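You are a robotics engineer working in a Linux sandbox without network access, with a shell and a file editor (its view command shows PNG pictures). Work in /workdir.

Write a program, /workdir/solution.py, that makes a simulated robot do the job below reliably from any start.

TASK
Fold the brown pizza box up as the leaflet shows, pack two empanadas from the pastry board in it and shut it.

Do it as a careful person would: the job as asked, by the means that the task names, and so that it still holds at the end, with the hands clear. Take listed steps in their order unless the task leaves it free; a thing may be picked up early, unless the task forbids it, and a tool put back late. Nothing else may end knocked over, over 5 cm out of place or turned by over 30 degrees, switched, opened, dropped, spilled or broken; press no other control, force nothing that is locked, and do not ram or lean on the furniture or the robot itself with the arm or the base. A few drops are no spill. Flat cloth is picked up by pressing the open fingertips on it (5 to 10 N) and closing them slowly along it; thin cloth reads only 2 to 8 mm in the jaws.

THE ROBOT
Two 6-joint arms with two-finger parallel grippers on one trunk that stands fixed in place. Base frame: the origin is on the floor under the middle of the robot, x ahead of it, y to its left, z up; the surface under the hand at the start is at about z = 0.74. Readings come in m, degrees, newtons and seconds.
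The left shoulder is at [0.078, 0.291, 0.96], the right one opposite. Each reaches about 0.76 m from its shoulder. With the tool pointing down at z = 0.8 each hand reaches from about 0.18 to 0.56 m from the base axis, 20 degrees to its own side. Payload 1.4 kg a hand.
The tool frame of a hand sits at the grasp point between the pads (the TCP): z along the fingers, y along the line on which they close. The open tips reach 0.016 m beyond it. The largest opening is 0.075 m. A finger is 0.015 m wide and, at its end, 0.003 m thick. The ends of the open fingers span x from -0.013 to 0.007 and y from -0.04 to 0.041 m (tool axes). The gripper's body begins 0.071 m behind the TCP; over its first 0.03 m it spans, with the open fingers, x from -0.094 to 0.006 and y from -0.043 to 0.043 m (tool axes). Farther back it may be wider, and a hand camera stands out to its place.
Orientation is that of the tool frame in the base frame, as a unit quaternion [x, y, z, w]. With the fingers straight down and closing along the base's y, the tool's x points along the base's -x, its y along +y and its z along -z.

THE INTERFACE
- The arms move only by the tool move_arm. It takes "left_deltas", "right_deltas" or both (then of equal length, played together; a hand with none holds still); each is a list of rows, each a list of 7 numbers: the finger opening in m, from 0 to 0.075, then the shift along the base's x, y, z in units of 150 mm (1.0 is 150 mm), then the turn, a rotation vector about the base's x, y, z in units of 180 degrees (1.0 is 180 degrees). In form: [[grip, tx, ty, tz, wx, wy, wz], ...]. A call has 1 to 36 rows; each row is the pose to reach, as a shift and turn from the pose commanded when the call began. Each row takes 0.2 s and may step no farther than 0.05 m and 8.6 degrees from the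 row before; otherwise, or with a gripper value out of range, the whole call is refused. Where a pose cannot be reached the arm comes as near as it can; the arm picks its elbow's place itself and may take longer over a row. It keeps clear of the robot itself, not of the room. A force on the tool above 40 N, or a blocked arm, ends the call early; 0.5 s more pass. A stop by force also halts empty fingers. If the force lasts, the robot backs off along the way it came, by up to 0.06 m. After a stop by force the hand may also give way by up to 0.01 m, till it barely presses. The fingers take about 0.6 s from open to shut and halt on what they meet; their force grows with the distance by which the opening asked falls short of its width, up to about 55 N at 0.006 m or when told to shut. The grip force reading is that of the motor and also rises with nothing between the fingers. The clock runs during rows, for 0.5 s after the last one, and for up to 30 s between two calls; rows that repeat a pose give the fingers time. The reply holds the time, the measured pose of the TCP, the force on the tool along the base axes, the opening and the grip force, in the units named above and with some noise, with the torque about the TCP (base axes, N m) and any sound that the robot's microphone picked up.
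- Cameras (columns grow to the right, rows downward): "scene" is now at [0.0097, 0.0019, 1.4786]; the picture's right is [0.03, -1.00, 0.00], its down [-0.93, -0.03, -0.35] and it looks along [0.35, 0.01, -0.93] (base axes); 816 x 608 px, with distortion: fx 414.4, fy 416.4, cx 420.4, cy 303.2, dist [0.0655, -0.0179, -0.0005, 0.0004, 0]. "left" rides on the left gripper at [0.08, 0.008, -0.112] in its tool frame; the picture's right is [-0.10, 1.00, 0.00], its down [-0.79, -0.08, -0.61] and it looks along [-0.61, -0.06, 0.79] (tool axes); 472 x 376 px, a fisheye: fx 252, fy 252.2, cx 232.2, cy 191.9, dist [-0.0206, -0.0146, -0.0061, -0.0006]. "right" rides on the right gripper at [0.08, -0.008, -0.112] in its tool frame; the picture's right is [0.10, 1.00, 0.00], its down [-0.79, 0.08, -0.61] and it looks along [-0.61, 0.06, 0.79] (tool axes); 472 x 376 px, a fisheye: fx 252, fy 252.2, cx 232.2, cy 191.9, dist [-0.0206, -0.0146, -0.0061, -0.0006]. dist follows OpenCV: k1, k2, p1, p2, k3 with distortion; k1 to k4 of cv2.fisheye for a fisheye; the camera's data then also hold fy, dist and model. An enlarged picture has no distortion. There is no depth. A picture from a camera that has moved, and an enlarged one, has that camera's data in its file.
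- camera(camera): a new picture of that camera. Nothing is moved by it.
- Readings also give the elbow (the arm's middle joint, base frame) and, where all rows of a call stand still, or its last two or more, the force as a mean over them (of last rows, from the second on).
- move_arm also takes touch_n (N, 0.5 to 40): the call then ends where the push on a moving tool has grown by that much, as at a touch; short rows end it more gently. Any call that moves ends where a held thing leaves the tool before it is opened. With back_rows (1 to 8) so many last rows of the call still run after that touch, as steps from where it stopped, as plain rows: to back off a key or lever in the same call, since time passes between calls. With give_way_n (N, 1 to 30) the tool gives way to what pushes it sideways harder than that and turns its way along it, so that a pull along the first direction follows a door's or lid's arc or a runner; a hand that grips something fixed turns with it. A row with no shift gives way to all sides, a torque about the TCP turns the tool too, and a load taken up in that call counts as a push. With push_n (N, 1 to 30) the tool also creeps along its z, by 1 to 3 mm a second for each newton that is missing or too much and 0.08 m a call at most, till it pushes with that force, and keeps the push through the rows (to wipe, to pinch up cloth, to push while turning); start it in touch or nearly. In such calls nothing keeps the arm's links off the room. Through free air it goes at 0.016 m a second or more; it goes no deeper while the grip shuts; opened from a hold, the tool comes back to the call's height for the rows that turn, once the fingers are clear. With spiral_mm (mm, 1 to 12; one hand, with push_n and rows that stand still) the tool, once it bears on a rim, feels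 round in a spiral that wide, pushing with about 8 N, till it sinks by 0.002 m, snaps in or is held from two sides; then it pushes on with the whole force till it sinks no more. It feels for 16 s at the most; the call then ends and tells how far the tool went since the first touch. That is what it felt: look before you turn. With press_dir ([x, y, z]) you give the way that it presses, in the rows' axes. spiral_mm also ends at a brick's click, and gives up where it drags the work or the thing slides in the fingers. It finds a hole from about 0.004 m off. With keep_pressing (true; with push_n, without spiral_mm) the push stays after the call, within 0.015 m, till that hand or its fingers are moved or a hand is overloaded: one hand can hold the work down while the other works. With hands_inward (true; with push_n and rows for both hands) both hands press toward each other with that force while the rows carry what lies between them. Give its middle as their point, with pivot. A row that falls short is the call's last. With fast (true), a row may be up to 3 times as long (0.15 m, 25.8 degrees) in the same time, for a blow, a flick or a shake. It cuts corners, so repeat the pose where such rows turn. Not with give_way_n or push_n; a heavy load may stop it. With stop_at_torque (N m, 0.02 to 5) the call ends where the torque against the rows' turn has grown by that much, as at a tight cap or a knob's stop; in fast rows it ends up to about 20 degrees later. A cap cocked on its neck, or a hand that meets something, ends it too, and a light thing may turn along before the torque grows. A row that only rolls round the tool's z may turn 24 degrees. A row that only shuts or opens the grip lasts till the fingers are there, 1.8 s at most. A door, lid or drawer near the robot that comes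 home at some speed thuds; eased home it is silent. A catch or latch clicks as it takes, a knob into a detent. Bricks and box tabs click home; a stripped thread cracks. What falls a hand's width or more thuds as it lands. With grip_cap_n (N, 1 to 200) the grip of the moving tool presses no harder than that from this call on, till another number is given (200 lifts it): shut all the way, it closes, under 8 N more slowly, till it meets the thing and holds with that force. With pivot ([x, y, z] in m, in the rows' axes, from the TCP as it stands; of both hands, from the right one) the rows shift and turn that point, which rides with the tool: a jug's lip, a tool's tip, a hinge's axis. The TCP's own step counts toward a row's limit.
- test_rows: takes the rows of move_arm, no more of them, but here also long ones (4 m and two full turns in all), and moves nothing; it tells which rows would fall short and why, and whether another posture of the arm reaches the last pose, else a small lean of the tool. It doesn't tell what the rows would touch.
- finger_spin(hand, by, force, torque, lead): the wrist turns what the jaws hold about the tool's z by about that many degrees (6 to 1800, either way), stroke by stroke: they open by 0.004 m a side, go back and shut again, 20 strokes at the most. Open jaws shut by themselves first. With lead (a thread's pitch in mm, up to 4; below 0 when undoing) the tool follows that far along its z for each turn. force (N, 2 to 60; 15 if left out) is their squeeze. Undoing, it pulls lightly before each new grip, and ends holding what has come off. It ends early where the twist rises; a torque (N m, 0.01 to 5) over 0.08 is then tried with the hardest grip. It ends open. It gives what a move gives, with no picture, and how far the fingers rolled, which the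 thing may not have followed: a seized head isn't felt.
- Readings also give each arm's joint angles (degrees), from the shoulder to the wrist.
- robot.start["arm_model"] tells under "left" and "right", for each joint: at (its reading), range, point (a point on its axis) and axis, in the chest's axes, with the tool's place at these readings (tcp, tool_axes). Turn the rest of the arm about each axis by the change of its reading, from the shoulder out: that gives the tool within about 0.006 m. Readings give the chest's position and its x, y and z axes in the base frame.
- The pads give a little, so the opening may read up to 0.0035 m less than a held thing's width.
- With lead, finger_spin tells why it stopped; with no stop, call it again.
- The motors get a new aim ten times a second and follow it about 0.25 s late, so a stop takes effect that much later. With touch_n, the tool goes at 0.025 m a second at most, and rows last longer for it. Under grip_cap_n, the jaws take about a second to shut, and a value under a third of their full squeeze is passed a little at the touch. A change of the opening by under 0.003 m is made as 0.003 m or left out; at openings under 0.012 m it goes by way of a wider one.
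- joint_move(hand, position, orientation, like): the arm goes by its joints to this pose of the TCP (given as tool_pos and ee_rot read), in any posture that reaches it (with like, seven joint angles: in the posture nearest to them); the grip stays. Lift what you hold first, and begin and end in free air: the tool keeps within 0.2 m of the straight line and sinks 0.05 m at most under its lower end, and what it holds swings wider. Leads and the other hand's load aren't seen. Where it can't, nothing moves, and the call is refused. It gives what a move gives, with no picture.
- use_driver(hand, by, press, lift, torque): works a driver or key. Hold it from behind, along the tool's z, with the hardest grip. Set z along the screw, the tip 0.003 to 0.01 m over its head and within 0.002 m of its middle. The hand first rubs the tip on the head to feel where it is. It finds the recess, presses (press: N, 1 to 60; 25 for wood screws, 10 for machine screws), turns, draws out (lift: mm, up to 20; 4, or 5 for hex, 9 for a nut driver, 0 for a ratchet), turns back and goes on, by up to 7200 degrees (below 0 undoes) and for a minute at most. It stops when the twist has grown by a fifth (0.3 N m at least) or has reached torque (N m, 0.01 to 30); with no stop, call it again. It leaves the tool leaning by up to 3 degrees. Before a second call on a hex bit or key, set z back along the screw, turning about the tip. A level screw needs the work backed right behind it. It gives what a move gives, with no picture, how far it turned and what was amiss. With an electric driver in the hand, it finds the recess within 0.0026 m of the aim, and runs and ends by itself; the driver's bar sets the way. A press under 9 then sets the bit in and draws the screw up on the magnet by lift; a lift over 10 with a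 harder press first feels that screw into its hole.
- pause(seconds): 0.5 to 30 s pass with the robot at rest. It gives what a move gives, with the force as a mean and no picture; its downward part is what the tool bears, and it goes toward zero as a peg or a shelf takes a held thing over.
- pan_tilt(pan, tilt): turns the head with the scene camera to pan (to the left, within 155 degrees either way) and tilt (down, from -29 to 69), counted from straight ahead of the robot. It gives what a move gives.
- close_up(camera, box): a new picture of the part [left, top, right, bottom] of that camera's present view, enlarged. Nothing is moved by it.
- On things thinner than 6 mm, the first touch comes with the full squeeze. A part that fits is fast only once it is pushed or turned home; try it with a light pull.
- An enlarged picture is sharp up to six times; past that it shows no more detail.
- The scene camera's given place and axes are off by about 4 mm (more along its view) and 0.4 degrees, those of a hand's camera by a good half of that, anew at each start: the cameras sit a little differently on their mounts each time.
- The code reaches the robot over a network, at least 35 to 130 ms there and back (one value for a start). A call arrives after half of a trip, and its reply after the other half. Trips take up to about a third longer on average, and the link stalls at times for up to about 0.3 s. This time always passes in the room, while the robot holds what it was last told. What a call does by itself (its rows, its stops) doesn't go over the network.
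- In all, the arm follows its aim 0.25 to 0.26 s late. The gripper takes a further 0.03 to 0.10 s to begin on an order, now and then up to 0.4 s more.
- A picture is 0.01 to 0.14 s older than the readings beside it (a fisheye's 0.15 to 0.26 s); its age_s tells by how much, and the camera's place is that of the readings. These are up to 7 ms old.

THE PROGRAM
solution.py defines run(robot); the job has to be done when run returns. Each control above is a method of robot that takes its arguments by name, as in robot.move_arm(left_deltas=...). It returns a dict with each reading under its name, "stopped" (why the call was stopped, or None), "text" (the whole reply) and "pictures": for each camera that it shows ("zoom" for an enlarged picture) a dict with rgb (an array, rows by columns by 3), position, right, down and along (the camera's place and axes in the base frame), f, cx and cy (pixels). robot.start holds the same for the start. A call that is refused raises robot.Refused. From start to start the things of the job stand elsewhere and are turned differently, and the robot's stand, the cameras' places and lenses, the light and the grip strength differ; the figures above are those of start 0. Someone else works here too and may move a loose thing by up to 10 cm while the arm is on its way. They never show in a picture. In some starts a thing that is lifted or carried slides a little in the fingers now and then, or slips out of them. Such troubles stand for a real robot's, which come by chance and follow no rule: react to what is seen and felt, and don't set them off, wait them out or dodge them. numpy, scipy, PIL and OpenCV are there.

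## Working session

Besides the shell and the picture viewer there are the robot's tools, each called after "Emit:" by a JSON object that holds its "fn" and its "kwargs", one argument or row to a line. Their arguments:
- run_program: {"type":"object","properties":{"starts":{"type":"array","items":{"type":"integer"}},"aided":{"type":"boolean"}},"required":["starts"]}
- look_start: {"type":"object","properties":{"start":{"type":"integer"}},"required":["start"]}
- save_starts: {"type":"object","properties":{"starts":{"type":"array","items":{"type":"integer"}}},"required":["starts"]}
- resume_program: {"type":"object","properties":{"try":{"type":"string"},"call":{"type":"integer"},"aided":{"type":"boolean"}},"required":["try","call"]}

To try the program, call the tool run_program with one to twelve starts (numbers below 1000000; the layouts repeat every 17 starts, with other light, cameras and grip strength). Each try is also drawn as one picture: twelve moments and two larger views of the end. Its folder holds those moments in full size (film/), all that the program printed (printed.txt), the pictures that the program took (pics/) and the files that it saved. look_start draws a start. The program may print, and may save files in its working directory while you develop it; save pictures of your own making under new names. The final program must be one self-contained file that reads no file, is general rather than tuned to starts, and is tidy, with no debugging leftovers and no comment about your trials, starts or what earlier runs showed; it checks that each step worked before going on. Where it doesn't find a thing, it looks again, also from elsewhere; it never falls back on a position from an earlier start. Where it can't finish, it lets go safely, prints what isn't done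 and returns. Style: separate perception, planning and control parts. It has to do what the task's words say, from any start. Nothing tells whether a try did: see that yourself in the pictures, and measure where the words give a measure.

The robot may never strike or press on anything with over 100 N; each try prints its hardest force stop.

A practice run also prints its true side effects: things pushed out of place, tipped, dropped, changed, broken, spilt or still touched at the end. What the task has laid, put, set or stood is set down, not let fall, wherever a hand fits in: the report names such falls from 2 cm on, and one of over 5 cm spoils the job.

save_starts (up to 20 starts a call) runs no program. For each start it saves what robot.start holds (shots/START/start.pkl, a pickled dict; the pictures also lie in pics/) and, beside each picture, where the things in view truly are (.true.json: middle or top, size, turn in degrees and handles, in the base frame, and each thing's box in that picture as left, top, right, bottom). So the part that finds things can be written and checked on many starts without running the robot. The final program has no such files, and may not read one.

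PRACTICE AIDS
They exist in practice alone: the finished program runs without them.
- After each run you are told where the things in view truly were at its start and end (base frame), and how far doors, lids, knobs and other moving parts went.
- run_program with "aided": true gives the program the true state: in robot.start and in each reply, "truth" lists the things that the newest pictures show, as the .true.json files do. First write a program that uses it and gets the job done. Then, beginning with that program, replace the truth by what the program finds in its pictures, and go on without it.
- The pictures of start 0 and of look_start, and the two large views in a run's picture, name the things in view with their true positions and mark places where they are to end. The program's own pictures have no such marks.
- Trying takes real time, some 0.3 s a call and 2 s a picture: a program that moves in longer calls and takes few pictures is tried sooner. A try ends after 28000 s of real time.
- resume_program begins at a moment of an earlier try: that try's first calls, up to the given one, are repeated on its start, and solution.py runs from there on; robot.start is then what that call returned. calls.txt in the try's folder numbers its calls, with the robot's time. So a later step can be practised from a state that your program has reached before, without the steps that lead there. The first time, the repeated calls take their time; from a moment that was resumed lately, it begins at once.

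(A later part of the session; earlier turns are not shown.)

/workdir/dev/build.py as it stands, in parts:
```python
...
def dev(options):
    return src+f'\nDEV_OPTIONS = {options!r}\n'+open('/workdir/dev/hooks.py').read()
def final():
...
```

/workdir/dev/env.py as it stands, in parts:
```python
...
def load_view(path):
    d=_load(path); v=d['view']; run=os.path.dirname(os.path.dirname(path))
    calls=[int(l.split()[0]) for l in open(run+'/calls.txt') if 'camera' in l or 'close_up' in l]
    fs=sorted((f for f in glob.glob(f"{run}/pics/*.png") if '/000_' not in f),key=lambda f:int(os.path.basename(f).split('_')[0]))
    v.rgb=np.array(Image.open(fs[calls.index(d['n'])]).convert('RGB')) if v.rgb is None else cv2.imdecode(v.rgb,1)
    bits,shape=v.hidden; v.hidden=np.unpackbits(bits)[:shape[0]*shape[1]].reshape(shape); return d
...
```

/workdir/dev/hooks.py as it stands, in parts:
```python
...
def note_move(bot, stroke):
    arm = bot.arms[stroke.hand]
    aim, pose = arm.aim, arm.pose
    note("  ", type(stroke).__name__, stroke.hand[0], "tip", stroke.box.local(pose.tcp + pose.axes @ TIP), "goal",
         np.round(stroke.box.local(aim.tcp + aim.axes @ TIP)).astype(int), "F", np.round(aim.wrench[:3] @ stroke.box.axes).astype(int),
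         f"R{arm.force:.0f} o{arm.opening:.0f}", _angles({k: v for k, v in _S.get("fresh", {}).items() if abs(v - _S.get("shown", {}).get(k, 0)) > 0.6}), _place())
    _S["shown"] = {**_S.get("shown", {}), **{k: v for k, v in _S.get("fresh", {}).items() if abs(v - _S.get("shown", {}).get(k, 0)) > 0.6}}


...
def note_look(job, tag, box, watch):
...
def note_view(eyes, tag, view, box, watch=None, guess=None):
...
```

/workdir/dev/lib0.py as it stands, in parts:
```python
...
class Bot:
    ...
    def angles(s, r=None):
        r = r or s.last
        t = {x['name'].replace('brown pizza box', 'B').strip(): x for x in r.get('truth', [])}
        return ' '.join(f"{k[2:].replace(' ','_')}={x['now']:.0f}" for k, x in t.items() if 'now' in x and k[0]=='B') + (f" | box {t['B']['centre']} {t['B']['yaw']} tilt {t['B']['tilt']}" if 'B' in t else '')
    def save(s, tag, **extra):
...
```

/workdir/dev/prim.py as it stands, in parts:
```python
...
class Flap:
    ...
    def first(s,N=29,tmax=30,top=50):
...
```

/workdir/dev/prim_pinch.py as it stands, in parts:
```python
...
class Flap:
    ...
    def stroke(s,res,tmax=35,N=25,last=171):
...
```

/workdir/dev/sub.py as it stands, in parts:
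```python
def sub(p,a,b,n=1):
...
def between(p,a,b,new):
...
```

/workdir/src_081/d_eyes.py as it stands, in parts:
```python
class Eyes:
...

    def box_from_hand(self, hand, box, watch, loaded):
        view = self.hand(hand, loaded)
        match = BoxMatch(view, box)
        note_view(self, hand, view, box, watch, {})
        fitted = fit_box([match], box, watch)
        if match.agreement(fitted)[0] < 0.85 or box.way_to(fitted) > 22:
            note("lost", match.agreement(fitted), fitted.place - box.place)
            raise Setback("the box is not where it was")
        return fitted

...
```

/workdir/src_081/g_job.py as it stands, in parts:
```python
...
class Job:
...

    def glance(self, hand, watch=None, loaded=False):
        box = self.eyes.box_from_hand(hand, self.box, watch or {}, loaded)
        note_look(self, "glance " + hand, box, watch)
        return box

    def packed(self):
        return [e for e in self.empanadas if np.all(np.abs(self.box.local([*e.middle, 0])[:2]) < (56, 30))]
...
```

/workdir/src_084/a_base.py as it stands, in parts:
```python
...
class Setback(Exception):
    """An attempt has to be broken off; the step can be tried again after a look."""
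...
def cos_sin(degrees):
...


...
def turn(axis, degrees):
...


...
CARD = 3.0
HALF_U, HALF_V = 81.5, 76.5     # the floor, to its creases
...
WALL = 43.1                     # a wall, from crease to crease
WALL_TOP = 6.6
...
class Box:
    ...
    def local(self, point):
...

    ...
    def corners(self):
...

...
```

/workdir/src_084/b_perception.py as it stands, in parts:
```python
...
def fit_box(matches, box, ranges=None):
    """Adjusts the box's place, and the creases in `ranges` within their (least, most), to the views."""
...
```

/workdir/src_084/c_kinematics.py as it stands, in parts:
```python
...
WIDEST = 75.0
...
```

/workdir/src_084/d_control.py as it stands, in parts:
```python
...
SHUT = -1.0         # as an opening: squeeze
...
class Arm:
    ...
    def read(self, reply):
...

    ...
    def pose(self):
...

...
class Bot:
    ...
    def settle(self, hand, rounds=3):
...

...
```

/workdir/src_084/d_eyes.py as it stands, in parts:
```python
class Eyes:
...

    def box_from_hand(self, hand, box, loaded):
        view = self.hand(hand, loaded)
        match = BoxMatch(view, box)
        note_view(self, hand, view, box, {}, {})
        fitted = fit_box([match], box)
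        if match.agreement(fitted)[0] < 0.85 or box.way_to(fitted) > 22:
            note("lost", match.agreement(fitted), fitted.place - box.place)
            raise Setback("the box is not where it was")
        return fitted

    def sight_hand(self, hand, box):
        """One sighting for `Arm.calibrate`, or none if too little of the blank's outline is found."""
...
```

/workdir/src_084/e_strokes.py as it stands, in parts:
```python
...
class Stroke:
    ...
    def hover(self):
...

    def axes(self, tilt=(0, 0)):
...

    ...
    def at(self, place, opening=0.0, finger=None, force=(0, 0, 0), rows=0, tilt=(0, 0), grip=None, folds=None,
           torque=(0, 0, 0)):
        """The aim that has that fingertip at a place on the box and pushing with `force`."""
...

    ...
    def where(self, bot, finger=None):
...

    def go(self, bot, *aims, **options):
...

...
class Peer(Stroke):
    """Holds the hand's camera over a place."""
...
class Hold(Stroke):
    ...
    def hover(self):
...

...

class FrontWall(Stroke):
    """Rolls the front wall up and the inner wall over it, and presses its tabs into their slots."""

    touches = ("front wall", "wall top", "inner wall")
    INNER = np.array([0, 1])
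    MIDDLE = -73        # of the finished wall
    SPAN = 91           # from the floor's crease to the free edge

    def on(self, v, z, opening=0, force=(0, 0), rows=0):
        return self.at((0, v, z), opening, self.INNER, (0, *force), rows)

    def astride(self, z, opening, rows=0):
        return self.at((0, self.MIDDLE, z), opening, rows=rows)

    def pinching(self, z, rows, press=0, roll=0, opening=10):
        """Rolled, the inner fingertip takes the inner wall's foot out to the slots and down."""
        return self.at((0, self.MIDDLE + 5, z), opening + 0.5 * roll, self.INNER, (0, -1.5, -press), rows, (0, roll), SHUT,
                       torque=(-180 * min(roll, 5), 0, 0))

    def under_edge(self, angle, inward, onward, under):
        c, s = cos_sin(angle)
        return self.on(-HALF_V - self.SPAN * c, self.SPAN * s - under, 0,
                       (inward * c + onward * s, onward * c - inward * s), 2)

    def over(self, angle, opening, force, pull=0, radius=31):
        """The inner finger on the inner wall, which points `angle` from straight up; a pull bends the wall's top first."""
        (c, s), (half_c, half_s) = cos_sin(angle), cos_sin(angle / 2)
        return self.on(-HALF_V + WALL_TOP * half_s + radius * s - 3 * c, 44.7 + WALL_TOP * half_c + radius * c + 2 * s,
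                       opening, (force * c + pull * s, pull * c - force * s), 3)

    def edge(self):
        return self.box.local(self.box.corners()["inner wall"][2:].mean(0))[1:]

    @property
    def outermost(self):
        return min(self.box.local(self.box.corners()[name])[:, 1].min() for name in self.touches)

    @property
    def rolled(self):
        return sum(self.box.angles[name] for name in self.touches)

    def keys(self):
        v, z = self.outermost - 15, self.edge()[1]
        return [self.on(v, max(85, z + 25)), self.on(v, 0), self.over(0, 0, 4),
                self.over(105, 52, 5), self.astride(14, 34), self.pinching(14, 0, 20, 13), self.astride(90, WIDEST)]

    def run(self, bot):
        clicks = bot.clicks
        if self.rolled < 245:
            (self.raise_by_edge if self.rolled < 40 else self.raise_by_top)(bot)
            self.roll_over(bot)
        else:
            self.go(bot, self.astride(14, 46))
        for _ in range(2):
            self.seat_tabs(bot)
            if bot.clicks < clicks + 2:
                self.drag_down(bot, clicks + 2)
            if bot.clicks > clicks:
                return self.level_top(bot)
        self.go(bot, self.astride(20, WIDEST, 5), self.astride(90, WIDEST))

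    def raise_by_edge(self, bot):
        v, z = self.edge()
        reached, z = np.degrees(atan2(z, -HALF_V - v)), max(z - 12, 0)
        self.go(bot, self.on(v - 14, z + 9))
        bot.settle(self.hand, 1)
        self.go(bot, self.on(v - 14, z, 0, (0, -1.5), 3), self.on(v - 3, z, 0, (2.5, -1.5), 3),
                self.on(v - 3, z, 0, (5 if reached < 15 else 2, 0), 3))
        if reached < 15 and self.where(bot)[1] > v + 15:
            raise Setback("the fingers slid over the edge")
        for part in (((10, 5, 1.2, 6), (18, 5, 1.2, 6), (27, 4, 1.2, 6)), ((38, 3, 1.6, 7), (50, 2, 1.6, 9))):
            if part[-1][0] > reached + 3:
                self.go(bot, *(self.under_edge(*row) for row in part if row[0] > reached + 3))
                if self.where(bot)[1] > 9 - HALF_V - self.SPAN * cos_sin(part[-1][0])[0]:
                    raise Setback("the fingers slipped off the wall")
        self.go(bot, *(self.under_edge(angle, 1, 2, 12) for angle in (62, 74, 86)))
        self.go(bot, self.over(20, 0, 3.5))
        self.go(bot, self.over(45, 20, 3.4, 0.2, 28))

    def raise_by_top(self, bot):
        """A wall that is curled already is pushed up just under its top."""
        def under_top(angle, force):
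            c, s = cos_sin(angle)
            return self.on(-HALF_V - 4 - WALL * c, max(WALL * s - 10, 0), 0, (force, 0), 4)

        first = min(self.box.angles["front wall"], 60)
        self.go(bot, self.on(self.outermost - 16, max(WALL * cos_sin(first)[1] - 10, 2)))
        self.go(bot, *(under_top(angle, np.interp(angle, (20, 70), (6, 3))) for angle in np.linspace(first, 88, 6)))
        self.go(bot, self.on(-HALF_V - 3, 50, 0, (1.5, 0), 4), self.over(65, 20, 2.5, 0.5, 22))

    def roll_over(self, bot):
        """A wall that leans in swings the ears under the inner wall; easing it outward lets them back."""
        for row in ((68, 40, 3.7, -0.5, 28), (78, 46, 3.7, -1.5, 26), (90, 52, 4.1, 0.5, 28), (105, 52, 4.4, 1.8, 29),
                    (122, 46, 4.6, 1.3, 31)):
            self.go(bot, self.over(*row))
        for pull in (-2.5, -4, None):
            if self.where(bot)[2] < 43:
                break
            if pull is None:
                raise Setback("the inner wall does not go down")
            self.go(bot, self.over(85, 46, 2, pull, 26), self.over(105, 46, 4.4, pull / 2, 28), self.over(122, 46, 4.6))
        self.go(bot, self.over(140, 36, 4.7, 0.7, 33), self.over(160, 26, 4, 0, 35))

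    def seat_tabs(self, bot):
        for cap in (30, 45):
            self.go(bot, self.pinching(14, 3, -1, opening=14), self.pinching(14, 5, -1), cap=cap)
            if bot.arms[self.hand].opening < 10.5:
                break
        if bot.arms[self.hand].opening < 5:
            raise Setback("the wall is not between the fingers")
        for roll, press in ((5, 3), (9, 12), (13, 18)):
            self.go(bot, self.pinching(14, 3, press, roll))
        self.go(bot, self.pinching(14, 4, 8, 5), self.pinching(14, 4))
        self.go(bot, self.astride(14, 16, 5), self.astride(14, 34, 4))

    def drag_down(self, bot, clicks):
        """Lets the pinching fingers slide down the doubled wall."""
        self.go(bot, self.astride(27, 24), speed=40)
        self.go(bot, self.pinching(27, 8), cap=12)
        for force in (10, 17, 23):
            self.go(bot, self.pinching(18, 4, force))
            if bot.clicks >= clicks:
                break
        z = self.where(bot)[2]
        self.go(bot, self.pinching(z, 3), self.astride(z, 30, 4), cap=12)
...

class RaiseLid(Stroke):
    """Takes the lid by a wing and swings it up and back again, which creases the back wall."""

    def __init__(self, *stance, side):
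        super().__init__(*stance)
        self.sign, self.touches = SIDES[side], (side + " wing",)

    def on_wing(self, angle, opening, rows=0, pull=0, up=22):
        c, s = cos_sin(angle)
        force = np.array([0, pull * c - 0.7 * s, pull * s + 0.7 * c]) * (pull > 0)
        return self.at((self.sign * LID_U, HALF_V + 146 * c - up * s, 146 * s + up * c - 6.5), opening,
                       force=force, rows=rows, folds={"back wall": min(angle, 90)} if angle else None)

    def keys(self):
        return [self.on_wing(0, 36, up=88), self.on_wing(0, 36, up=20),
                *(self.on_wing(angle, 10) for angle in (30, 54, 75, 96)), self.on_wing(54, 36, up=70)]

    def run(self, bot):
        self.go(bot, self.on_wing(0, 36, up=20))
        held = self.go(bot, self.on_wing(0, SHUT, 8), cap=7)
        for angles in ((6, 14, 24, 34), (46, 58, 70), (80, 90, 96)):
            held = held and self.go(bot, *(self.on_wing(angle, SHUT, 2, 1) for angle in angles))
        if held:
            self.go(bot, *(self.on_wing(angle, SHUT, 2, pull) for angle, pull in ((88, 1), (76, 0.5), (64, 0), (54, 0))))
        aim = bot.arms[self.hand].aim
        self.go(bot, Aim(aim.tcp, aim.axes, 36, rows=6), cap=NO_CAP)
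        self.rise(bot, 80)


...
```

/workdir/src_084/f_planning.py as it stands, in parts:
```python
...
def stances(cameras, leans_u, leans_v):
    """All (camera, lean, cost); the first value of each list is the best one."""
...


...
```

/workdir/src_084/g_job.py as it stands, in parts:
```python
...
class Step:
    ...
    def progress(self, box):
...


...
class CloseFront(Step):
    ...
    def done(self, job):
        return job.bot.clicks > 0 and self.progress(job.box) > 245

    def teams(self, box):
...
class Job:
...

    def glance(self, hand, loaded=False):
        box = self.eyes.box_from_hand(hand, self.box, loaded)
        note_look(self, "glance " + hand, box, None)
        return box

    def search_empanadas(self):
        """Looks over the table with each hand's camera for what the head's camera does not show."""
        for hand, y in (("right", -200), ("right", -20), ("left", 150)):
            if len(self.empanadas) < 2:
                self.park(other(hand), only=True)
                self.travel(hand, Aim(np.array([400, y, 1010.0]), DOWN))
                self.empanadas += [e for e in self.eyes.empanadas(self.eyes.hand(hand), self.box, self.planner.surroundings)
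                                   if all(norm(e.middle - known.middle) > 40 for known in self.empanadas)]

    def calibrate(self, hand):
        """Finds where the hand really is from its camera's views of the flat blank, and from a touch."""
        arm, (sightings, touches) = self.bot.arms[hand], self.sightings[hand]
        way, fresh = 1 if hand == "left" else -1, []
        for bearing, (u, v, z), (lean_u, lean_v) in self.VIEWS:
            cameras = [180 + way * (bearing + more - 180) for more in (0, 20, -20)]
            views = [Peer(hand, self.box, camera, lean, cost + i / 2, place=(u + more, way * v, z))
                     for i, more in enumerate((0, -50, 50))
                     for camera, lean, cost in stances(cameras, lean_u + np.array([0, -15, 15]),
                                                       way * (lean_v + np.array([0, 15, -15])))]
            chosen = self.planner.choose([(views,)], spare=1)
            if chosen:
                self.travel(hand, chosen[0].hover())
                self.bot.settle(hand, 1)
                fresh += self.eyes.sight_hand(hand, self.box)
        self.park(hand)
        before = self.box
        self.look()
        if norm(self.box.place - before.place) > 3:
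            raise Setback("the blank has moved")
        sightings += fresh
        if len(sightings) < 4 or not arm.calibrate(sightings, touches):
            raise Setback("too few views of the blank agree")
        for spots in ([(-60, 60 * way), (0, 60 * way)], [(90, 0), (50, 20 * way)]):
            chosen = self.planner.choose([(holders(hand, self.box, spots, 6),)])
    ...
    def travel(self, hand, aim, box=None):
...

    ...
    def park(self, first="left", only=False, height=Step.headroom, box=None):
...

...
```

```bash
cd /workdir && cat > /tmp/ed5.py <<'EOF'
exec(open('/workdir/dev/sub.py').read())
between('S','class FrontWall(Stroke)','class RaiseLid','''class FrontWall(Stroke):
    """Rolls the front wall up and the inner wall over it, and presses its tabs into their slots."""

    touches = ("front wall", "wall top", "inner wall")
    INNER = np.array([0, 1])
    MIDDLE = -73        # of the finished wall
    SPAN = 91           # from the floor's crease to the free edge
    GRIP = 16           # how high the fingertips pinch the doubled wall

    def on(self, v, z, opening=0, force=(0, 0), rows=0):
        return self.at((0, v, z), opening, self.INNER, (0, *force), rows)

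    def astride(self, z, opening, rows=0):
        return self.at((0, self.MIDDLE, z), opening, rows=rows)

    def pinching(self, z, rows, press=0, roll=0, opening=10, torque=0):
        """Rolled, the inner fingertip takes the inner wall's foot out to the slots and down."""
        return self.at((0, self.MIDDLE + 5, z), opening + 0.5 * roll, self.INNER, (0, -1.5, -press), rows, (0, roll), SHUT,
                       torque=(-torque, 0, 0))

    def under_edge(self, angle, inward, onward, under):
        c, s = cos_sin(angle)
        return self.on(-HALF_V - self.SPAN * c, self.SPAN * s - under, 0,
                       (inward * c + onward * s, onward * c - inward * s), 2)

    def over(self, angle, opening, force, pull=0, radius=31, wall=90, off=0, rows=3):
        """The inner finger on the inner wall, which is curled by `angle`; a pull bends the wall's top first."""
        (c, s), (half_c, half_s), leaning_out = cos_sin(angle), cos_sin(angle / 2), turn(Z, 90 - wall)[:2, :2]
        v, z = leaning_out @ (WALL_TOP * half_s + radius * s - (3 + off) * c,
                              WALL + WALL_TOP * half_c + radius * c + (2 + off) * s)
        return self.on(v - HALF_V, z + CARD / 2, opening, leaning_out @ (force * c + pull * s, pull * c - force * s), rows)

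    def edge(self):
        return self.box.local(self.box.corners()["inner wall"][2:].mean(0))[1:]

    def keys(self):
        v = min(self.box.local(self.box.corners()[name])[:, 1].min() for name in self.touches) - 15
        return [self.on(v, max(85, self.edge()[1] + 25)), self.on(v, 0), self.over(0, 0, 4), self.over(105, 52, 5),
                self.astride(14, 34), self.pinching(self.GRIP, 0, 18, 17, torque=900), self.astride(90, WIDEST)]

    def run(self, bot):
        clicks, (wall, *curls) = bot.clicks, (self.box.angles[name] for name in self.touches)
        if wall + sum(curls) < 60:
            self.raise_by_edge(bot)
            self.roll_over(bot, 0)
        elif wall < 80 or sum(curls) < 160:
            curl = np.clip(sum(curls), 20, 100)
            self.go(bot, self.over(curl, 46, 0, 0, 28, wall, off=16, rows=0))
            self.go(bot, *(self.over(curl, 46, 3, curl / 45, 28, angle) for angle in np.linspace(wall, 90, 5)))
            self.roll_over(bot, curl)
        else:
            self.go(bot, self.astride(70, 46), self.astride(14, 46))
        for _ in range(2):
            self.seat_tabs(bot)
            if bot.clicks < clicks + 2:
                self.drag_down(bot, clicks + 2)
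            if bot.clicks > clicks:
                break
        self.go(bot, self.astride(20, 44, 3), self.astride(90, 44))

    def raise_by_edge(self, bot):
        v, z = self.edge()
        reached, z = np.degrees(atan2(z, -HALF_V - v)), max(z - 12, 0)
        self.go(bot, self.on(v - 14, z + 9))
        bot.settle(self.hand, 1)
        self.go(bot, self.on(v - 14, z, 0, (0, -1.5), 3), self.on(v - 3, z, 0, (2.5, -1.5), 3),
                self.on(v - 3, z, 0, (5 if reached < 15 else 2, 0), 3))
        if reached < 15 and self.where(bot)[1] > v + 15:
            raise Setback("the fingers slid over the edge")
        for part in (((10, 5, 1.2, 6), (18, 5, 1.2, 6), (27, 4, 1.2, 6)), ((38, 3, 1.6, 7), (50, 2, 1.6, 9))):
            if part[-1][0] > reached + 3:
                self.go(bot, *(self.under_edge(*row) for row in part if row[0] > reached + 3))
                if self.where(bot)[1] > 9 - HALF_V - self.SPAN * cos_sin(part[-1][0])[0]:
                    raise Setback("the fingers slipped off the wall")
        self.go(bot, *(self.under_edge(angle, 1, 2, 12) for angle in (62, 74, 86)))

    def roll_over(self, bot, curl):
        """A wall that leans in swings the ears under the inner wall; easing it outward lets them back."""
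        for row in ((20, 0, 3.5), (45, 20, 3.4, 0.2, 28), (68, 40, 3.7, -0.5, 28), (78, 46, 3.7, -1.5, 26),
                    (90, 52, 4.1, 0.5, 28), (105, 52, 4.4, 1.8, 29), (122, 46, 4.6, 1.3, 31)):
            if row[0] > curl:
                self.go(bot, self.over(*row))
        for pull in (-2.5, -4, None):
            if self.where(bot)[2] < 43:
                break
            if pull is None:
                raise Setback("the inner wall does not go down")
            self.go(bot, self.over(85, 46, 2, pull, 26), self.over(105, 46, 4.4, pull / 2, 28), self.over(122, 46, 4.6))
        self.go(bot, self.over(140, 36, 4.7, 0.7, 33), self.over(160, 26, 4, 0, 35))

    def seat_tabs(self, bot):
        """The grip is eased before the hand rolls back, or it would draw the tabs out again."""
        z, arm = self.GRIP, bot.arms[self.hand]
        for cap in (30, 45):
            self.go(bot, self.pinching(z, 3, -1, opening=14), self.pinching(z, 5, -1), cap=cap)
            if arm.opening < 10.5:
                break
        if arm.opening < 5:
            raise Setback("the wall is not between the fingers")
        for roll, press in ((5, 3), (9, 12), (13, 18), (17, 18), (17, 6)):
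            self.go(bot, self.pinching(z, 3, press, roll, torque=900))
        self.go(bot, self.pinching(z, 4, 3, 12), cap=6)
        self.go(bot, self.astride(z, 20, 5), self.astride(z, 34, 4))

    def drag_down(self, bot, clicks):
        """Lets the pinching fingers slide down the doubled wall."""
        self.go(bot, self.astride(27, 24), speed=40)
        self.go(bot, self.pinching(27, 8), cap=12)
        for force in (10, 17, 23):
            self.go(bot, self.pinching(18, 4, force))
            if bot.clicks >= clicks:
                break
        z = self.where(bot)[2]
        self.go(bot, self.pinching(z, 3), self.astride(z, 30, 4), cap=12)


''')
between('G','''        way, fresh = 1 if hand == "left" else -1, []''','''        self.park(hand)
        before''','''        way = 1 if hand == "left" else -1
        fresh = [sighting for view in self.VIEWS if self.peer(hand, *view) for sighting in self.eyes.sight_hand(hand, self.box)]
''')
sub('G','''    def search_empanadas(self):''','''    def peer(self, hand, bearing, place, lean):
        """Holds the hand's camera about so over the box, if it can; for the right hand all is mirrored."""
        way, (u, v, z), swings = 1 if hand == "left" else -1, place, np.array([0, -15, 15])
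        cameras = [180 + way * (bearing + more - 180) for more in (0, 20, -20)]
        views = [Peer(hand, self.box, camera, leans, cost + i / 2, place=(u + more, way * v, z))
                 for i, more in enumerate((0, -50, 50))
                 for camera, leans, cost in stances(cameras, lean[0] + swings, way * (lean[1] - swings))]
        chosen = self.planner.choose([(views,)], spare=1)
        if chosen:
            self.travel(hand, chosen[0].hover())
            self.bot.settle(hand, 1)
        return bool(chosen)

    def search_empanadas(self):''')
sub('G','''        return job.bot.clicks > 0 and self.progress(job.box) > 245
''','''        return job.bot.clicks > 0 and job.box.angles["front wall"] > 80 and self.progress(job.box) > 245

    def choose(self, job):
        """How far a wall that stands up is curled shows only from behind it."""
        wall = job.box.angles["front wall"]
        if self.progress(job.box) > 40 and wall < 80:
            job.park()
            if job.peer("left", 90, (0, 20, 90), (0, 10)):
                job.box = job.glance("left", {**self.watch, "front wall": (max(wall - 8, 0), wall + 8)})
        return super().choose(job)
''')
between('G','    def glance(self','    def peer','''    def glance(self, hand, watch=None, loaded=False):
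        box = self.eyes.box_from_hand(hand, self.box, watch, loaded)
        note_look(self, "glance " + hand, box, watch)
        return box

''')
sub('Y','def box_from_hand(self, hand, box, loaded):','def box_from_hand(self, hand, box, watch, loaded):')
sub('Y','''        note_view(self, hand, view, box, {}, {})
        fitted = fit_box([match], box)''','''        note_view(self, hand, view, box, watch, {})
        fitted = fit_box([match], box, watch)''')
sub('/workdir/dev/hooks.py','''f"R{arm.force:.0f} o{arm.opening:.0f}",''','''f"R{arm.force:.0f} o{arm.opening:.0f}" + (f" roll{np.degrees(np.arcsin(-pose.axes[:, 2] @ stroke.box.axes[:, 1])):.0f}" if isinstance(stroke, FrontWall) else ""),''')
EOF
python3 /tmp/ed5.py; python3 dev/lg.py 084_start56 862 1045 | grep -v "^[0-9]* \(STEP\|STOP\)" | cut -c1-165 | head -75;  python3 dev/lg.py 084_start60 872 912 | grep -v "^[0-9]* \(STEP\)" | cut -c1-165
```

```text
== 084_start56
862 Hold r [2.5 -13.2 4.3] > [0 -15 3] F [0 0 -15] R19 o0 |440,79,-8
865 GLANCE LEFT [442.9 92.9 -8.7] err[2.9 13.9 -0.7]
867 RaiseLid l [-76.4 220.3 14.8] > [-77 222 14] F [0 0 0] R3 o36 |440,79,-8
869 RaiseLid l [-75.5 220.5 17.2] > [-77 222 16] F [0 0 0] R1 o3 NW=89 |439,79,-8
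871 RaiseLid l [-75.7 182.9 89.5] > [-77 185 93] F [0 0 1] R8 o3 BW=30 L=5 NW=90 |440,79,-8
873 RaiseLid l [-76.5 103.8 133.9] > [-77 106 138] F [0 0 1] R9 o3 BW=68 L=3 NBE=88 NW=89 |440,79,-8
875 RaiseLid l [-75.6 47.2 133.7] > [-77 39 136] F [0 -1 1] R10 o3 BW=91 FBE=90 FL=22 L=2 NBE=90 NW=90 |439,79,-8
877 RaiseLid l [-77.4 137.2 123.8] > [-77 145 125] F [0 0 0] R7 o3 BW=52 FBE=87 FL=36 L=6 NBE=87 |439,79,-8
879 RaiseLid l [-77 138.2 123.9] > [-77 145 125] F [0 0 0] R7 o36 BW=35 |439,79,-8
881 RaiseLid l [-76.8 138.9 204.5] > [-77 145 205] F [0 0 0] R3 o36 |439,79,-8
888 LOOK [443.6 90.3 -7.9] BW:34/35 L:0/-0 err[4.6 11.3 0.1]
888 strokes (Fetch(right, 272, [-21.5 -14.8]),)
891 empanadas [(([644.5, -198]), (754.0), 270)] TRUE [(([547., -222., 769]), 105), (([639., -206., 769]), 93)]
893 Fetch r [238.2 -257.1 64.2] > [239 -258 64] F [0 0 0] R14 o75 |439,79,-8
895 Fetch r [238.7 -256.8 31.5] > [239 -258 28] F [0 0 0] R2 o75 |439,79,-8
901 Fetch r [238 -261.2 26] > [239 -258 28] F [0 0 0] R7 o36 |439,79,-8
903 Fetch r [239.4 -260.2 67.5] > [239 -260 67] F [0 0 0] R1 o12 |439,79,-8
903 SETBACK pack two empanadas the empanada slipped
903 PIN left [0 0 0]
908 PIN right [2.7 -1.8 3]
910 LOOK [443.6 90.3 -7.9] err[4.6 11.3 0.1]
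911 empanadas [(([553., -206]), (754.0), 288), (([658.5, -195.5]), (754.0), 266)] TRUE [(([547., -222., 769]), 105), (([646., -207., 769]), 87)]
911 strokes (Fetch(right, 266, [-23.6 -22.4]),)
914 empanadas [(([650.5, -198]), (754.0), 266)] TRUE [(([547., -222., 769]), 105), (([646., -207., 769]), 87)]
916 Fetch r [246.7 -258.5 65.6] > [245 -257 64] F [0 0 0] R14 o75 |439,79,-8
920 Fetch r [245.1 -257.9 27] > [245 -257 28] F [0 0 0] R3 o75 |439,79,-8
926 Fetch r [252 -253.8 36.5] > [245 -257 28] F [0 0 0] R5 o0 |439,79,-8
928 Fetch r [246.7 -255.9 101.3] > [245 -257 93] F [0 0 0] R4 o75 |439,79,-8
928 SETBACK pack two empanadas the empanada is not in the fingers
931 LOOK [443.6 90.3 -7.9] err[4.6 11.3 0.1]
932 empanadas [(([553., -206]), (754.0), 288), (([677., -193]), (754.0), 266)] TRUE [(([547., -222., 769]), 105), (([662., -207., 769]), 83)]
932 strokes (Fetch(right, 266, [-23.6 -22.4]),)
935 empanadas [(([667.5, -196.5]), (754.0), 264)] TRUE [(([547., -222., 769]), 105), (([662., -207., 769]), 83)]
937 Fetch r [260.8 -252.5 67.3] > [261 -253 64] F [0 0 0] R15 o75 |439,79,-8
945 Fetch r [262 -253.4 27.9] > [261 -253 28] F [0 0 0] R4 o75 |439,79,-8
947 Fetch r [263 -252.8 25.8] > [261 -253 28] F [0 0 0] R5 o33 |439,79,-8
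949 Fetch r [264.4 -253.3 85.9] > [264 -253 86] F [0 0 0] R0 o0 |439,79,-8
949 SETBACK pack two empanadas the empanada slipped
949 PIN left [0 0 0]
952 PIN right [1.5 0.1 2.3]
954 LOOK [443.6 90.3 -7.9] err[4.6 11.3 0.1]
955 empanadas [(([553., -205]), (754.0), 288), (([681., -195]), (754.0), 260)] TRUE [(([547., -222., 769]), 105), (([664., -209., 769]), 80)]
955 strokes (Fetch(right, 260, [-25.8 -19.8]),)
958 empanadas [(([671.5, -200]), (754.0), 258)] TRUE [(([547., -222., 769]), 105), (([664., -209., 769]), 80)]
960 Fetch r [266.1 -255.8 66.4] > [266 -256 64] F [0 0 0] R15 o75 |439,79,-8
968 Fetch r [267.9 -255.7 31.2] > [266 -256 28] F [0 0 0] R3 o75 |439,79,-8
974 Fetch r [270.1 -254.3 37.3] > [270 -254 37] F [0 0 0] R2 o11 |439,79,-8
976 Fetch r [267.3 -256.6 97.2] > [266 -256 93] F [0 0 0] R5 o75 |439,79,-8
976 SETBACK pack two empanadas the empanada is not in the fingers
976 PIN left [0 0 0]
979 PIN right [-0.5 -0.1 -1.1]
981 LOOK [443.6 90.3 -7.9] err[4.6 11.3 0.1]
982 empanadas [(([553., -206]), (754.0), 288), (([696.5, -202.5]), (754.0), 254)] TRUE [(([680., -213., 769]), 74), (([547., -222., 769]), 105)]
982 strokes (Fetch(right, 468, [-7.4 22.8]),)
985 empanadas [(([556.5, -210.5]), (754.0), 286)] TRUE [(([680., -213., 769]), 74), (([547., -222., 769]), 105)]
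987 Fetch r [151.2 -281.6 55] > [153 -282 54] F [0 0 0] R4 o74 |439,79,-8
991 Fetch r [154.8 -282 20] > [153 -282 18] F [0 0 0] R3 o74 |439,79,-8
997 Fetch r [153.9 -282.5 22.1] > [153 -282 18] F [0 0 0] R1 o44 |439,79,-8
999 Fetch r [154.4 -281.8 84.2] > [154 -282 84] F [0 0 0] R1 o17 |439,79,-8
999 SETBACK pack two empanadas the empanada slipped
999 PIN left [0 0 0]
1002 PIN right [0.9 -0.7 -0.1]
1004 LOOK [443.6 90.3 -7.9] err[4.6 11.3 0.1]
1005 empanadas [(([564.5, -202.5]), (754.0), 256), (([696 , -202.5]), (754.0), 254)] TRUE [(([680., -213., 769]), 74), (([557., -209., 769]), 87)]
1005 strokes (Fetch(right, 256, [-5.8 -23.3]),)
1008 empanadas [(([562 , -199.5]), (754.0), 268)] TRUE [(([680., -213., 769]), 74), (([557., -209., 769]), 87)]
1010 Fetch r [158.4 -271 57] > [157 -271 54] F [0 0 0] R12 o75 |439,79,-8
1014 Fetch r [158.7 -270.6 21.4] > [157 -271 19] F [0 0 0] R3 o75 |439,79,-8
1020 Fetch r [155.1 -271.5 17.3] > [157 -271 18] F [0 0 0] R12 o45 |439,79,-8
1022 Fetch r [154.4 -271.8 74] > [157 -271 80] F [0 0 0] R5 o45 |439,79,-8
1024 Fetch r [32.3 3.3 77.7] > [32 5 80] F [0 0 0] R3 o45 |439,79,-8
1025 GLANCE RIGHT [443.1 89.8 -7.7] err[4.1 10.8 0.3]
1027 Place r [31.8 3.2 10.8] > [32 5 12] F [0 0 0] R3 o45 |439,79,-8
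1035 Place r [31.1 7.3 8.3] > [32 5 7] F [0 0 0] R4 o54 |439,79,-8
== 084_start60
873 Place r [32.9 6.3 7.4] > [32 5 6] F [0 0 0] R3 o48 BW=34 |374,153,-13
875 Place r [30.1 0.5 73.8] > [32 5 76] F [0 0 0] R4 o48 |374,153,-13
878 LOOK [379.3 150.8 -13.2] err[5.3 -2.2 -0.2]
879 empanadas [(([444.5, -133.5]), (754.0), 130), (([411.7, 136.8]), (743.0), 250)] TRUE [(([408., 140., 758]), 75), (([440., -132., 769]), 133)]
879 strokes (Fetch(right, 130, [-15.4 18.4]),)
882 empanadas [(([439 , -133.5]), (754.0), 132)] TRUE [(([408., 140., 758]), 75), (([440., -132., 769]), 133)]
884 Fetch r [123.1 -261.8 55.6] > [123 -263 54] F [0 0 0] R4 o75 |374,153,-13
892 Fetch r [124.6 -262.3 20.6] > [123 -263 18] F [0 0 0] R3 o75 |374,153,-13
896 Fetch r [122.7 -264.9 14.9] > [123 -263 18] F [0 0 0] R4 o45 |374,153,-13
898 Fetch r [120.1 -267.4 76.3] > [123 -263 81] F [0 0 0] R5 o45 |374,153,-13
900 STOP stopped in row 8 (right hand): the held thing left the tool; the commanded pose is now the measured one
900 Fetch r [79.3 -185.6 80.3] > [79 -186 80] F [0 0 0] R1 o19 |374,153,-13
900 SETBACK pack two empanadas the empanada slipped
900 PIN left [0 0 0]
903 PIN right [-0.5 0.4 -0.4]
905 LOOK [379.3 150.8 -13.2] err[5.3 -2.2 -0.2]
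906 empanadas [(([416., -84]), (754.0), 152), (([411.7, 137.8]), (743.0), 250)] TRUE [(([408., 140., 758]), 75), (([413., -83., 769]), 155)]
906 strokes (Fetch(right, 152, [-21.2 11.3]),)
909 empanadas [(([412.5, -83]), (754.0), 152)] TRUE [(([408., 140., 758]), 75), (([413., -83., 769]), 155)]
911 Fetch r [87 -222 54.1] > [86 -220 55] F [0 0 0] R4 o75 |374,153,-13
```

```bash
cd /workdir && python3 dev/lg.py 084_start60 912 945 | grep -v "^[0-9]* \(STEP\)" | cut -c1-165; cat > dev/fe.py <<'EOF'
import sys,re,glob
for f in sorted(glob.glob(f'/workdir/runs/{sys.argv[1]}/log.txt')):
    line=None
    for l in open(f):
        if 'strokes (Fetch' in l:
            import numpy as np
            cam=float(l.split('right, ')[1].split(',')[0]); le=np.array(list(map(float,re.findall(r'\[([^\]]*)\]',l)[0].split()))); c,s=np.cos(np.radians(cam)),np.sin(np.radians(cam))
            line=[f.split('/')[3][-2:],l.split()[0],f"cam{cam%360:.0f} ({c*le[0]+s*le[1]:.0f},{c*le[1]-s*le[0]:.0f})"]
        elif line and 'empanadas [' in l and len(line)==3: line.append('yaw'+re.findall(r'\), (-?\d+)\)',l)[0])
        elif line and ('Fetch r' in l or 'Place r' in l):
            t,g,F=[list(map(float,x.split())) for x in re.findall(r'\[([^\]]*)\]',l)[:3]]
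            line.append(f"{'P' if 'Place' in l else ''}{t[2]:.0f}o{re.findall(r' o(-?[0-9]+)',l)[0]}")
        elif line and ('LOOK' in l or 'SETBACK' in l): print(' '.join(line), 'SB' if 'SETB' in l else ''); line=None
EOF
python3 dev/fe.py '08[1-4]*'
```

```text
== 084_start60
917 Fetch r [82.7 -220.2 17.5] > [86 -220 18] F [0 0 0] R3 o75 |374,153,-13
923 Fetch r [84.8 -222.7 17.7] > [86 -220 18] F [0 0 0] R3 o44 |374,153,-13
925 Fetch r [83 -222.6 78.6] > [86 -220 80] F [0 0 0] R5 o44 |374,153,-13
927 Fetch r [-32.5 0.4 75.1] > [-32 5 80] F [0 0 0] R10 o44 |374,153,-13
928 GLANCE RIGHT [379 151.6 -13.6] err[5 -1.4 -0.6]
930 Place r [-33.7 -0.7 8.2] > [-32 5 12] F [0 0 0] R6 o44 |374,153,-13
938 Place r [-32.4 5.1 6.6] > [-32 5 6] F [0 0 0] R5 o53 |374,153,-13
940 Place r [-32.9 4.5 77.2] > [-32 5 76] F [0 0 0] R5 o53 |374,153,-13
943 LOOK [379.3 150.8 -13.2] err[5.3 -2.2 -0.2]
944 empanadas [(([410.7, 138.8]), (743.0), 252), (([347.8, 164.2]), (743.0), 254)] TRUE [(([408., 140., 758]), 75), (([342., 165., 758]), 78)]
944 strokes (LidPush(left, 180, [0 24]), Tuck(right, 180, [0 -15]))
52 733 cam140 (24,0) yaw138 54o75 18o75 17o43 73o43 77o43 P12o43 P8o52 P73o52 
52 771 cam304 (24,-0) yaw126 58o75 20o75 16o45 76o43 78o43 P9o43 P7o52 P76o52 
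53 732 cam192 (24,0) yaw200 56o75 19o75 18o45 78o45 75o45 P8o45 P4o54 P80o54 
53 764 cam208 (24,0) yaw212 54o75 19o75 18o45 81o45 77o45 P9o45 P5o54 P81o54 
54 823 cam132 (24,0) yaw314 55o75 20o75 17o45 76o45 76o45 P9o45 P4o54 P77o54 
54 859 cam144 (24,-0) yaw326 59o75 20o75 16o46 79o42 77o42 P8o42 P8o51 P79o51 
55 785 cam240 (24,0) yaw242 58o75 18o75 18o45 81o45 77o45 P8o45 P4o54 P82o54 
55 819 cam258 (24,-0) yaw256 55o75 19o75 18o45 79o45 76o45 P8o45 P10o54 P75o54 
56 888 cam272 (14,-22) yaw270 64o75 32o75 26o36 68o12 SB
56 911 cam266 (24,-22) yaw266 66o75 27o75 36o0 101o75 SB
56 932 cam266 (24,-22) yaw264 67o75 28o75 26o33 86o0 SB
56 955 cam260 (24,-22) yaw258 66o75 31o75 37o11 97o75 SB
56 982 cam108 (24,-0) yaw286 55o74 20o74 22o44 84o17 SB
56 1005 cam256 (24,0) yaw268 57o75 21o75 17o45 74o45 78o45 P11o45 P8o54 P73o54 
57 921 cam174 (24,0) yaw172 53o75 18o75 18o45 78o45 75o45 P6o45 P6o49 P82o49 
57 961 cam160 (24,0) yaw160 62o74 19o74 18o45 75o45 82o45 P8o45 P5o54 P74o54 
58 785 cam290 (24,-0) yaw116 56o75 18o75 19o44 77o44 76o44 P8o44 P10o53 P77o53 
58 821 cam276 (24,-0) yaw98 60o75 19o75 17o45 79o45 77o45 P9o45 P5o54 P79o54 
59 839 cam254 (24,0) yaw254 53o74 18o74 13o43 77o43 77o43 P6o43 P4o52 P78o52 
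59 871 cam264 (24,0) yaw262 58o75 20o75 17o45 76o45 78o45 P8o45 P8o54 P77o54 
60 847 cam140 (32,-0) yaw144 54o75 18o75 15o45 72o41 73o39 P9o39 P7o48 P74o48 
60 879 cam130 (24,-0) yaw132 56o75 21o75 15o45 76o45 80o19 SB
60 906 cam152 (24,-0) yaw152 54o75 18o75 18o44 79o44 75o44 P8o44 P7o53 P77o53 
```

```bash
cd /workdir && sed -n 1,60p dev/env.py | cut -c1-220; ls runs/084_start60/views | tr '\n' ' ' | tail -c 200; grep -n "TIP\b.*=" src/c_kinematics.py
```

```text
import sys,os,pickle,json,time,numpy as np
sys.path.insert(0,'/workdir/dev'); import build
os.makedirs('/tmp/env',exist_ok=True); os.chdir('/tmp/env')
exec(compile(build.dev(dict(views=False)),'solution.py','exec'))
def start_of(st): return pickle.load(open(f'/workdir/shots/{st}/start.pkl','rb'))
class Free:
    def clear_of(s,*a): return True
    def on_table(s,*a): return True
def all_needs():
    needs,angles=[],{}
    for step in make_steps():
        needs+=[(step.what[:26]+f' {i}',step.teams,{**angles,**stage}) for i,stage in enumerate(step.stages)]
        angles={**angles,**step.result}
    return needs
def why(P,stroke,spare):
    arm,keys=P.arms[stroke.hand],stroke.keys(); out=[]
    aims=[stroke.hover(),*keys] if type(stroke).hover is not Stroke.hover else keys
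    for i,aim in enumerate(aims):
        q=arm.chain.joints(aim.tcp,aim.axes); qp=arm.pushing(q,aim.wrench)
        for tag,qq,m in (('q',q,4+2*spare),('qp',qp,2+2*spare)):
            room=np.degrees(np.minimum(qq-arm.chain.limits[:,0],arm.chain.limits[:,1]-qq))
            if room.min()<m: out.append(f'k{i}:{tag}j{room.argmin()}={room.min():.0f}')
        sh=Shape(arm.chain.linkage(q),aim.opening); sp=Shape(arm.chain.linkage(qp),aim.opening)
        if min(sh.shelf_gap,sp.shelf_gap)<8*spare: out.append(f'k{i}:shelf={min(sh.shelf_gap,sp.shelf_gap):.0f}')
        if not P.surroundings.clear_of(sh.hand,8+6*spare,stroke.at_food): out.append(f'k{i}:things')
        if not P.surroundings.on_table(sh.hand,5*spare): out.append(f'k{i}:offtable')
        b=aim.box or stroke.box
        if b.distance(sh.above_tips,stroke.touches)<0.8:
            out.append(f'k{i}:card '+','.join(f'{n}={b.distance(sh.above_tips,[m for m in PANELS if m!=n]):.1f}' for n in PANELS if n not in stroke.touches and b.distance(sh.above_tips,[m for m in PANELS if m!=n])<0.8))
    return out
def explain(P,teams,spare,n=3):
    for team in teams:
        ok=[]
        for role in team:
            role=sorted(role,key=lambda s:s.cost); good=[s for s in role if P.shapes(s,spare)]; ok.append(good)
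            print('    role',type(role[0]).__name__,role[0].hand,len(good),'of',len(role))
            if not good:
                for s in role[:n]: print('       ',s,why(P,s,spare))
        if len(ok)==2 and all(ok):
            res=[]
            for a in ok[0][:8]:
                for b in ok[1][:8]:
                    f,s=P.shapes(a,spare),P.shapes(b,spare)
                    g=[round(min(p.gap(q) for p,q in zip(x,y))) for x,y in itertools.zip_longest(f,s,fillvalue=s[-1])]; res.append((min(g),g,a,b))
            print('       best gap',max(res,key=lambda r:r[0]))
import glob
from PIL import Image, ImageDraw
def load_view(path):
    d=_load(path); v=d['view']; run=os.path.dirname(os.path.dirname(path))
    calls=[int(l.split()[0]) for l in open(run+'/calls.txt') if 'camera' in l or 'close_up' in l]
    fs=sorted((f for f in glob.glob(f"{run}/pics/*.png") if '/000_' not in f),key=lambda f:int(os.path.basename(f).split('_')[0]))
    v.rgb=np.array(Image.open(fs[calls.index(d['n'])]).convert('RGB')) if v.rgb is None else cv2.imdecode(v.rgb,1)
    bits,shape=v.hidden; v.hidden=np.unpackbits(bits)[:shape[0]*shape[1]].reshape(shape); return d
def views(pattern,tag=''):
    for p in sorted(glob.glob(f'/workdir/runs/{pattern}/views/*.pkl')):
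        d=_load(p)
        if d['tag'].startswith(tag): d=load_view(p); d['path']=p; d['name']=p.split('/')[3][4:]+':'+str(d['n']); yield d
def bright(rgb):
    a=rgb.astype(float); g=min(2.5,max(1,235/np.percentile(a,99))); return (255*np.clip(a*g/255,0,1)**0.85).astype('u1')
def overlay(view,box,colour=(0,255,0),img=None,k=1):
748.pkl 751.pkl 770.pkl 773.pkl 792.pkl 795.pkl 816.pkl 819.pkl 824.pkl 847.pkl 850.pkl 863.pkl 878.pkl 879.pkl 882.pkl 905.pkl 906.pkl 909.pkl 928.pkl 943.pkl 944.pkl 947.pkl 952.pkl 969.pkl 996.pkl 93:TIP = np.array([3.5, 0, 16.0])
```

```bash
cd /workdir && sed -n 60,80p dev/env.py | cut -c1-200; cat > /tmp/v.py <<'EOF'
exec(open('/workdir/dev/env.py').read())
ims=[]
for r,n in (('084_start60',863),('084_start60',928),('084_start56',1025),('084_start56',891)):
    d=load_view(f'/workdir/runs/{r}/views/{n:03d}.pkl'); ims.append(d['view'].rgb[40:340,80:400])
Image.fromarray(np.hstack(ims)).save('/workdir/pics/s.png')
EOF
python3 /tmp/v.py
```

```text
def overlay(view,box,colour=(0,255,0),img=None,k=1):
    if img is None:
        img=bright(view.rgb); img[view.hidden>0]=img[view.hidden>0]*0.7+(0,0,60); img=cv2.resize(img,None,fx=k,fy=k,interpolation=cv2.INTER_CUBIC)
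    for c in box.corners().values():
        rim=np.vstack([np.linspace(a,b,5) for a,b in zip(c,np.roll(c,-1,0))])
        cv2.polylines(img,[np.round(((view.project(rim)+.5)*k-.5)*8).astype(np.int32)],True,colour,1,cv2.LINE_AA,shift=3)
    return img
def sheet(imgs,cols,W,path='/workdir/pics/s.png'):
    H=int(W*imgs[0][1].shape[0]/imgs[0][1].shape[1]); S=Image.new('RGB',(W*cols,H*((len(imgs)+cols-1)//cols)))
    for i,(name,im) in enumerate(imgs):
        im=Image.fromarray(np.ascontiguousarray(im)); k=min(W/im.width,H/im.height); im=im.resize((int(im.width*k),int(im.height*k)),Image.LANCZOS)
        ImageDraw.Draw(im).text((3,3),str(name),fill='yellow'); S.paste(im,(i%cols*W,i//cols*H))
    S.save(path)
```

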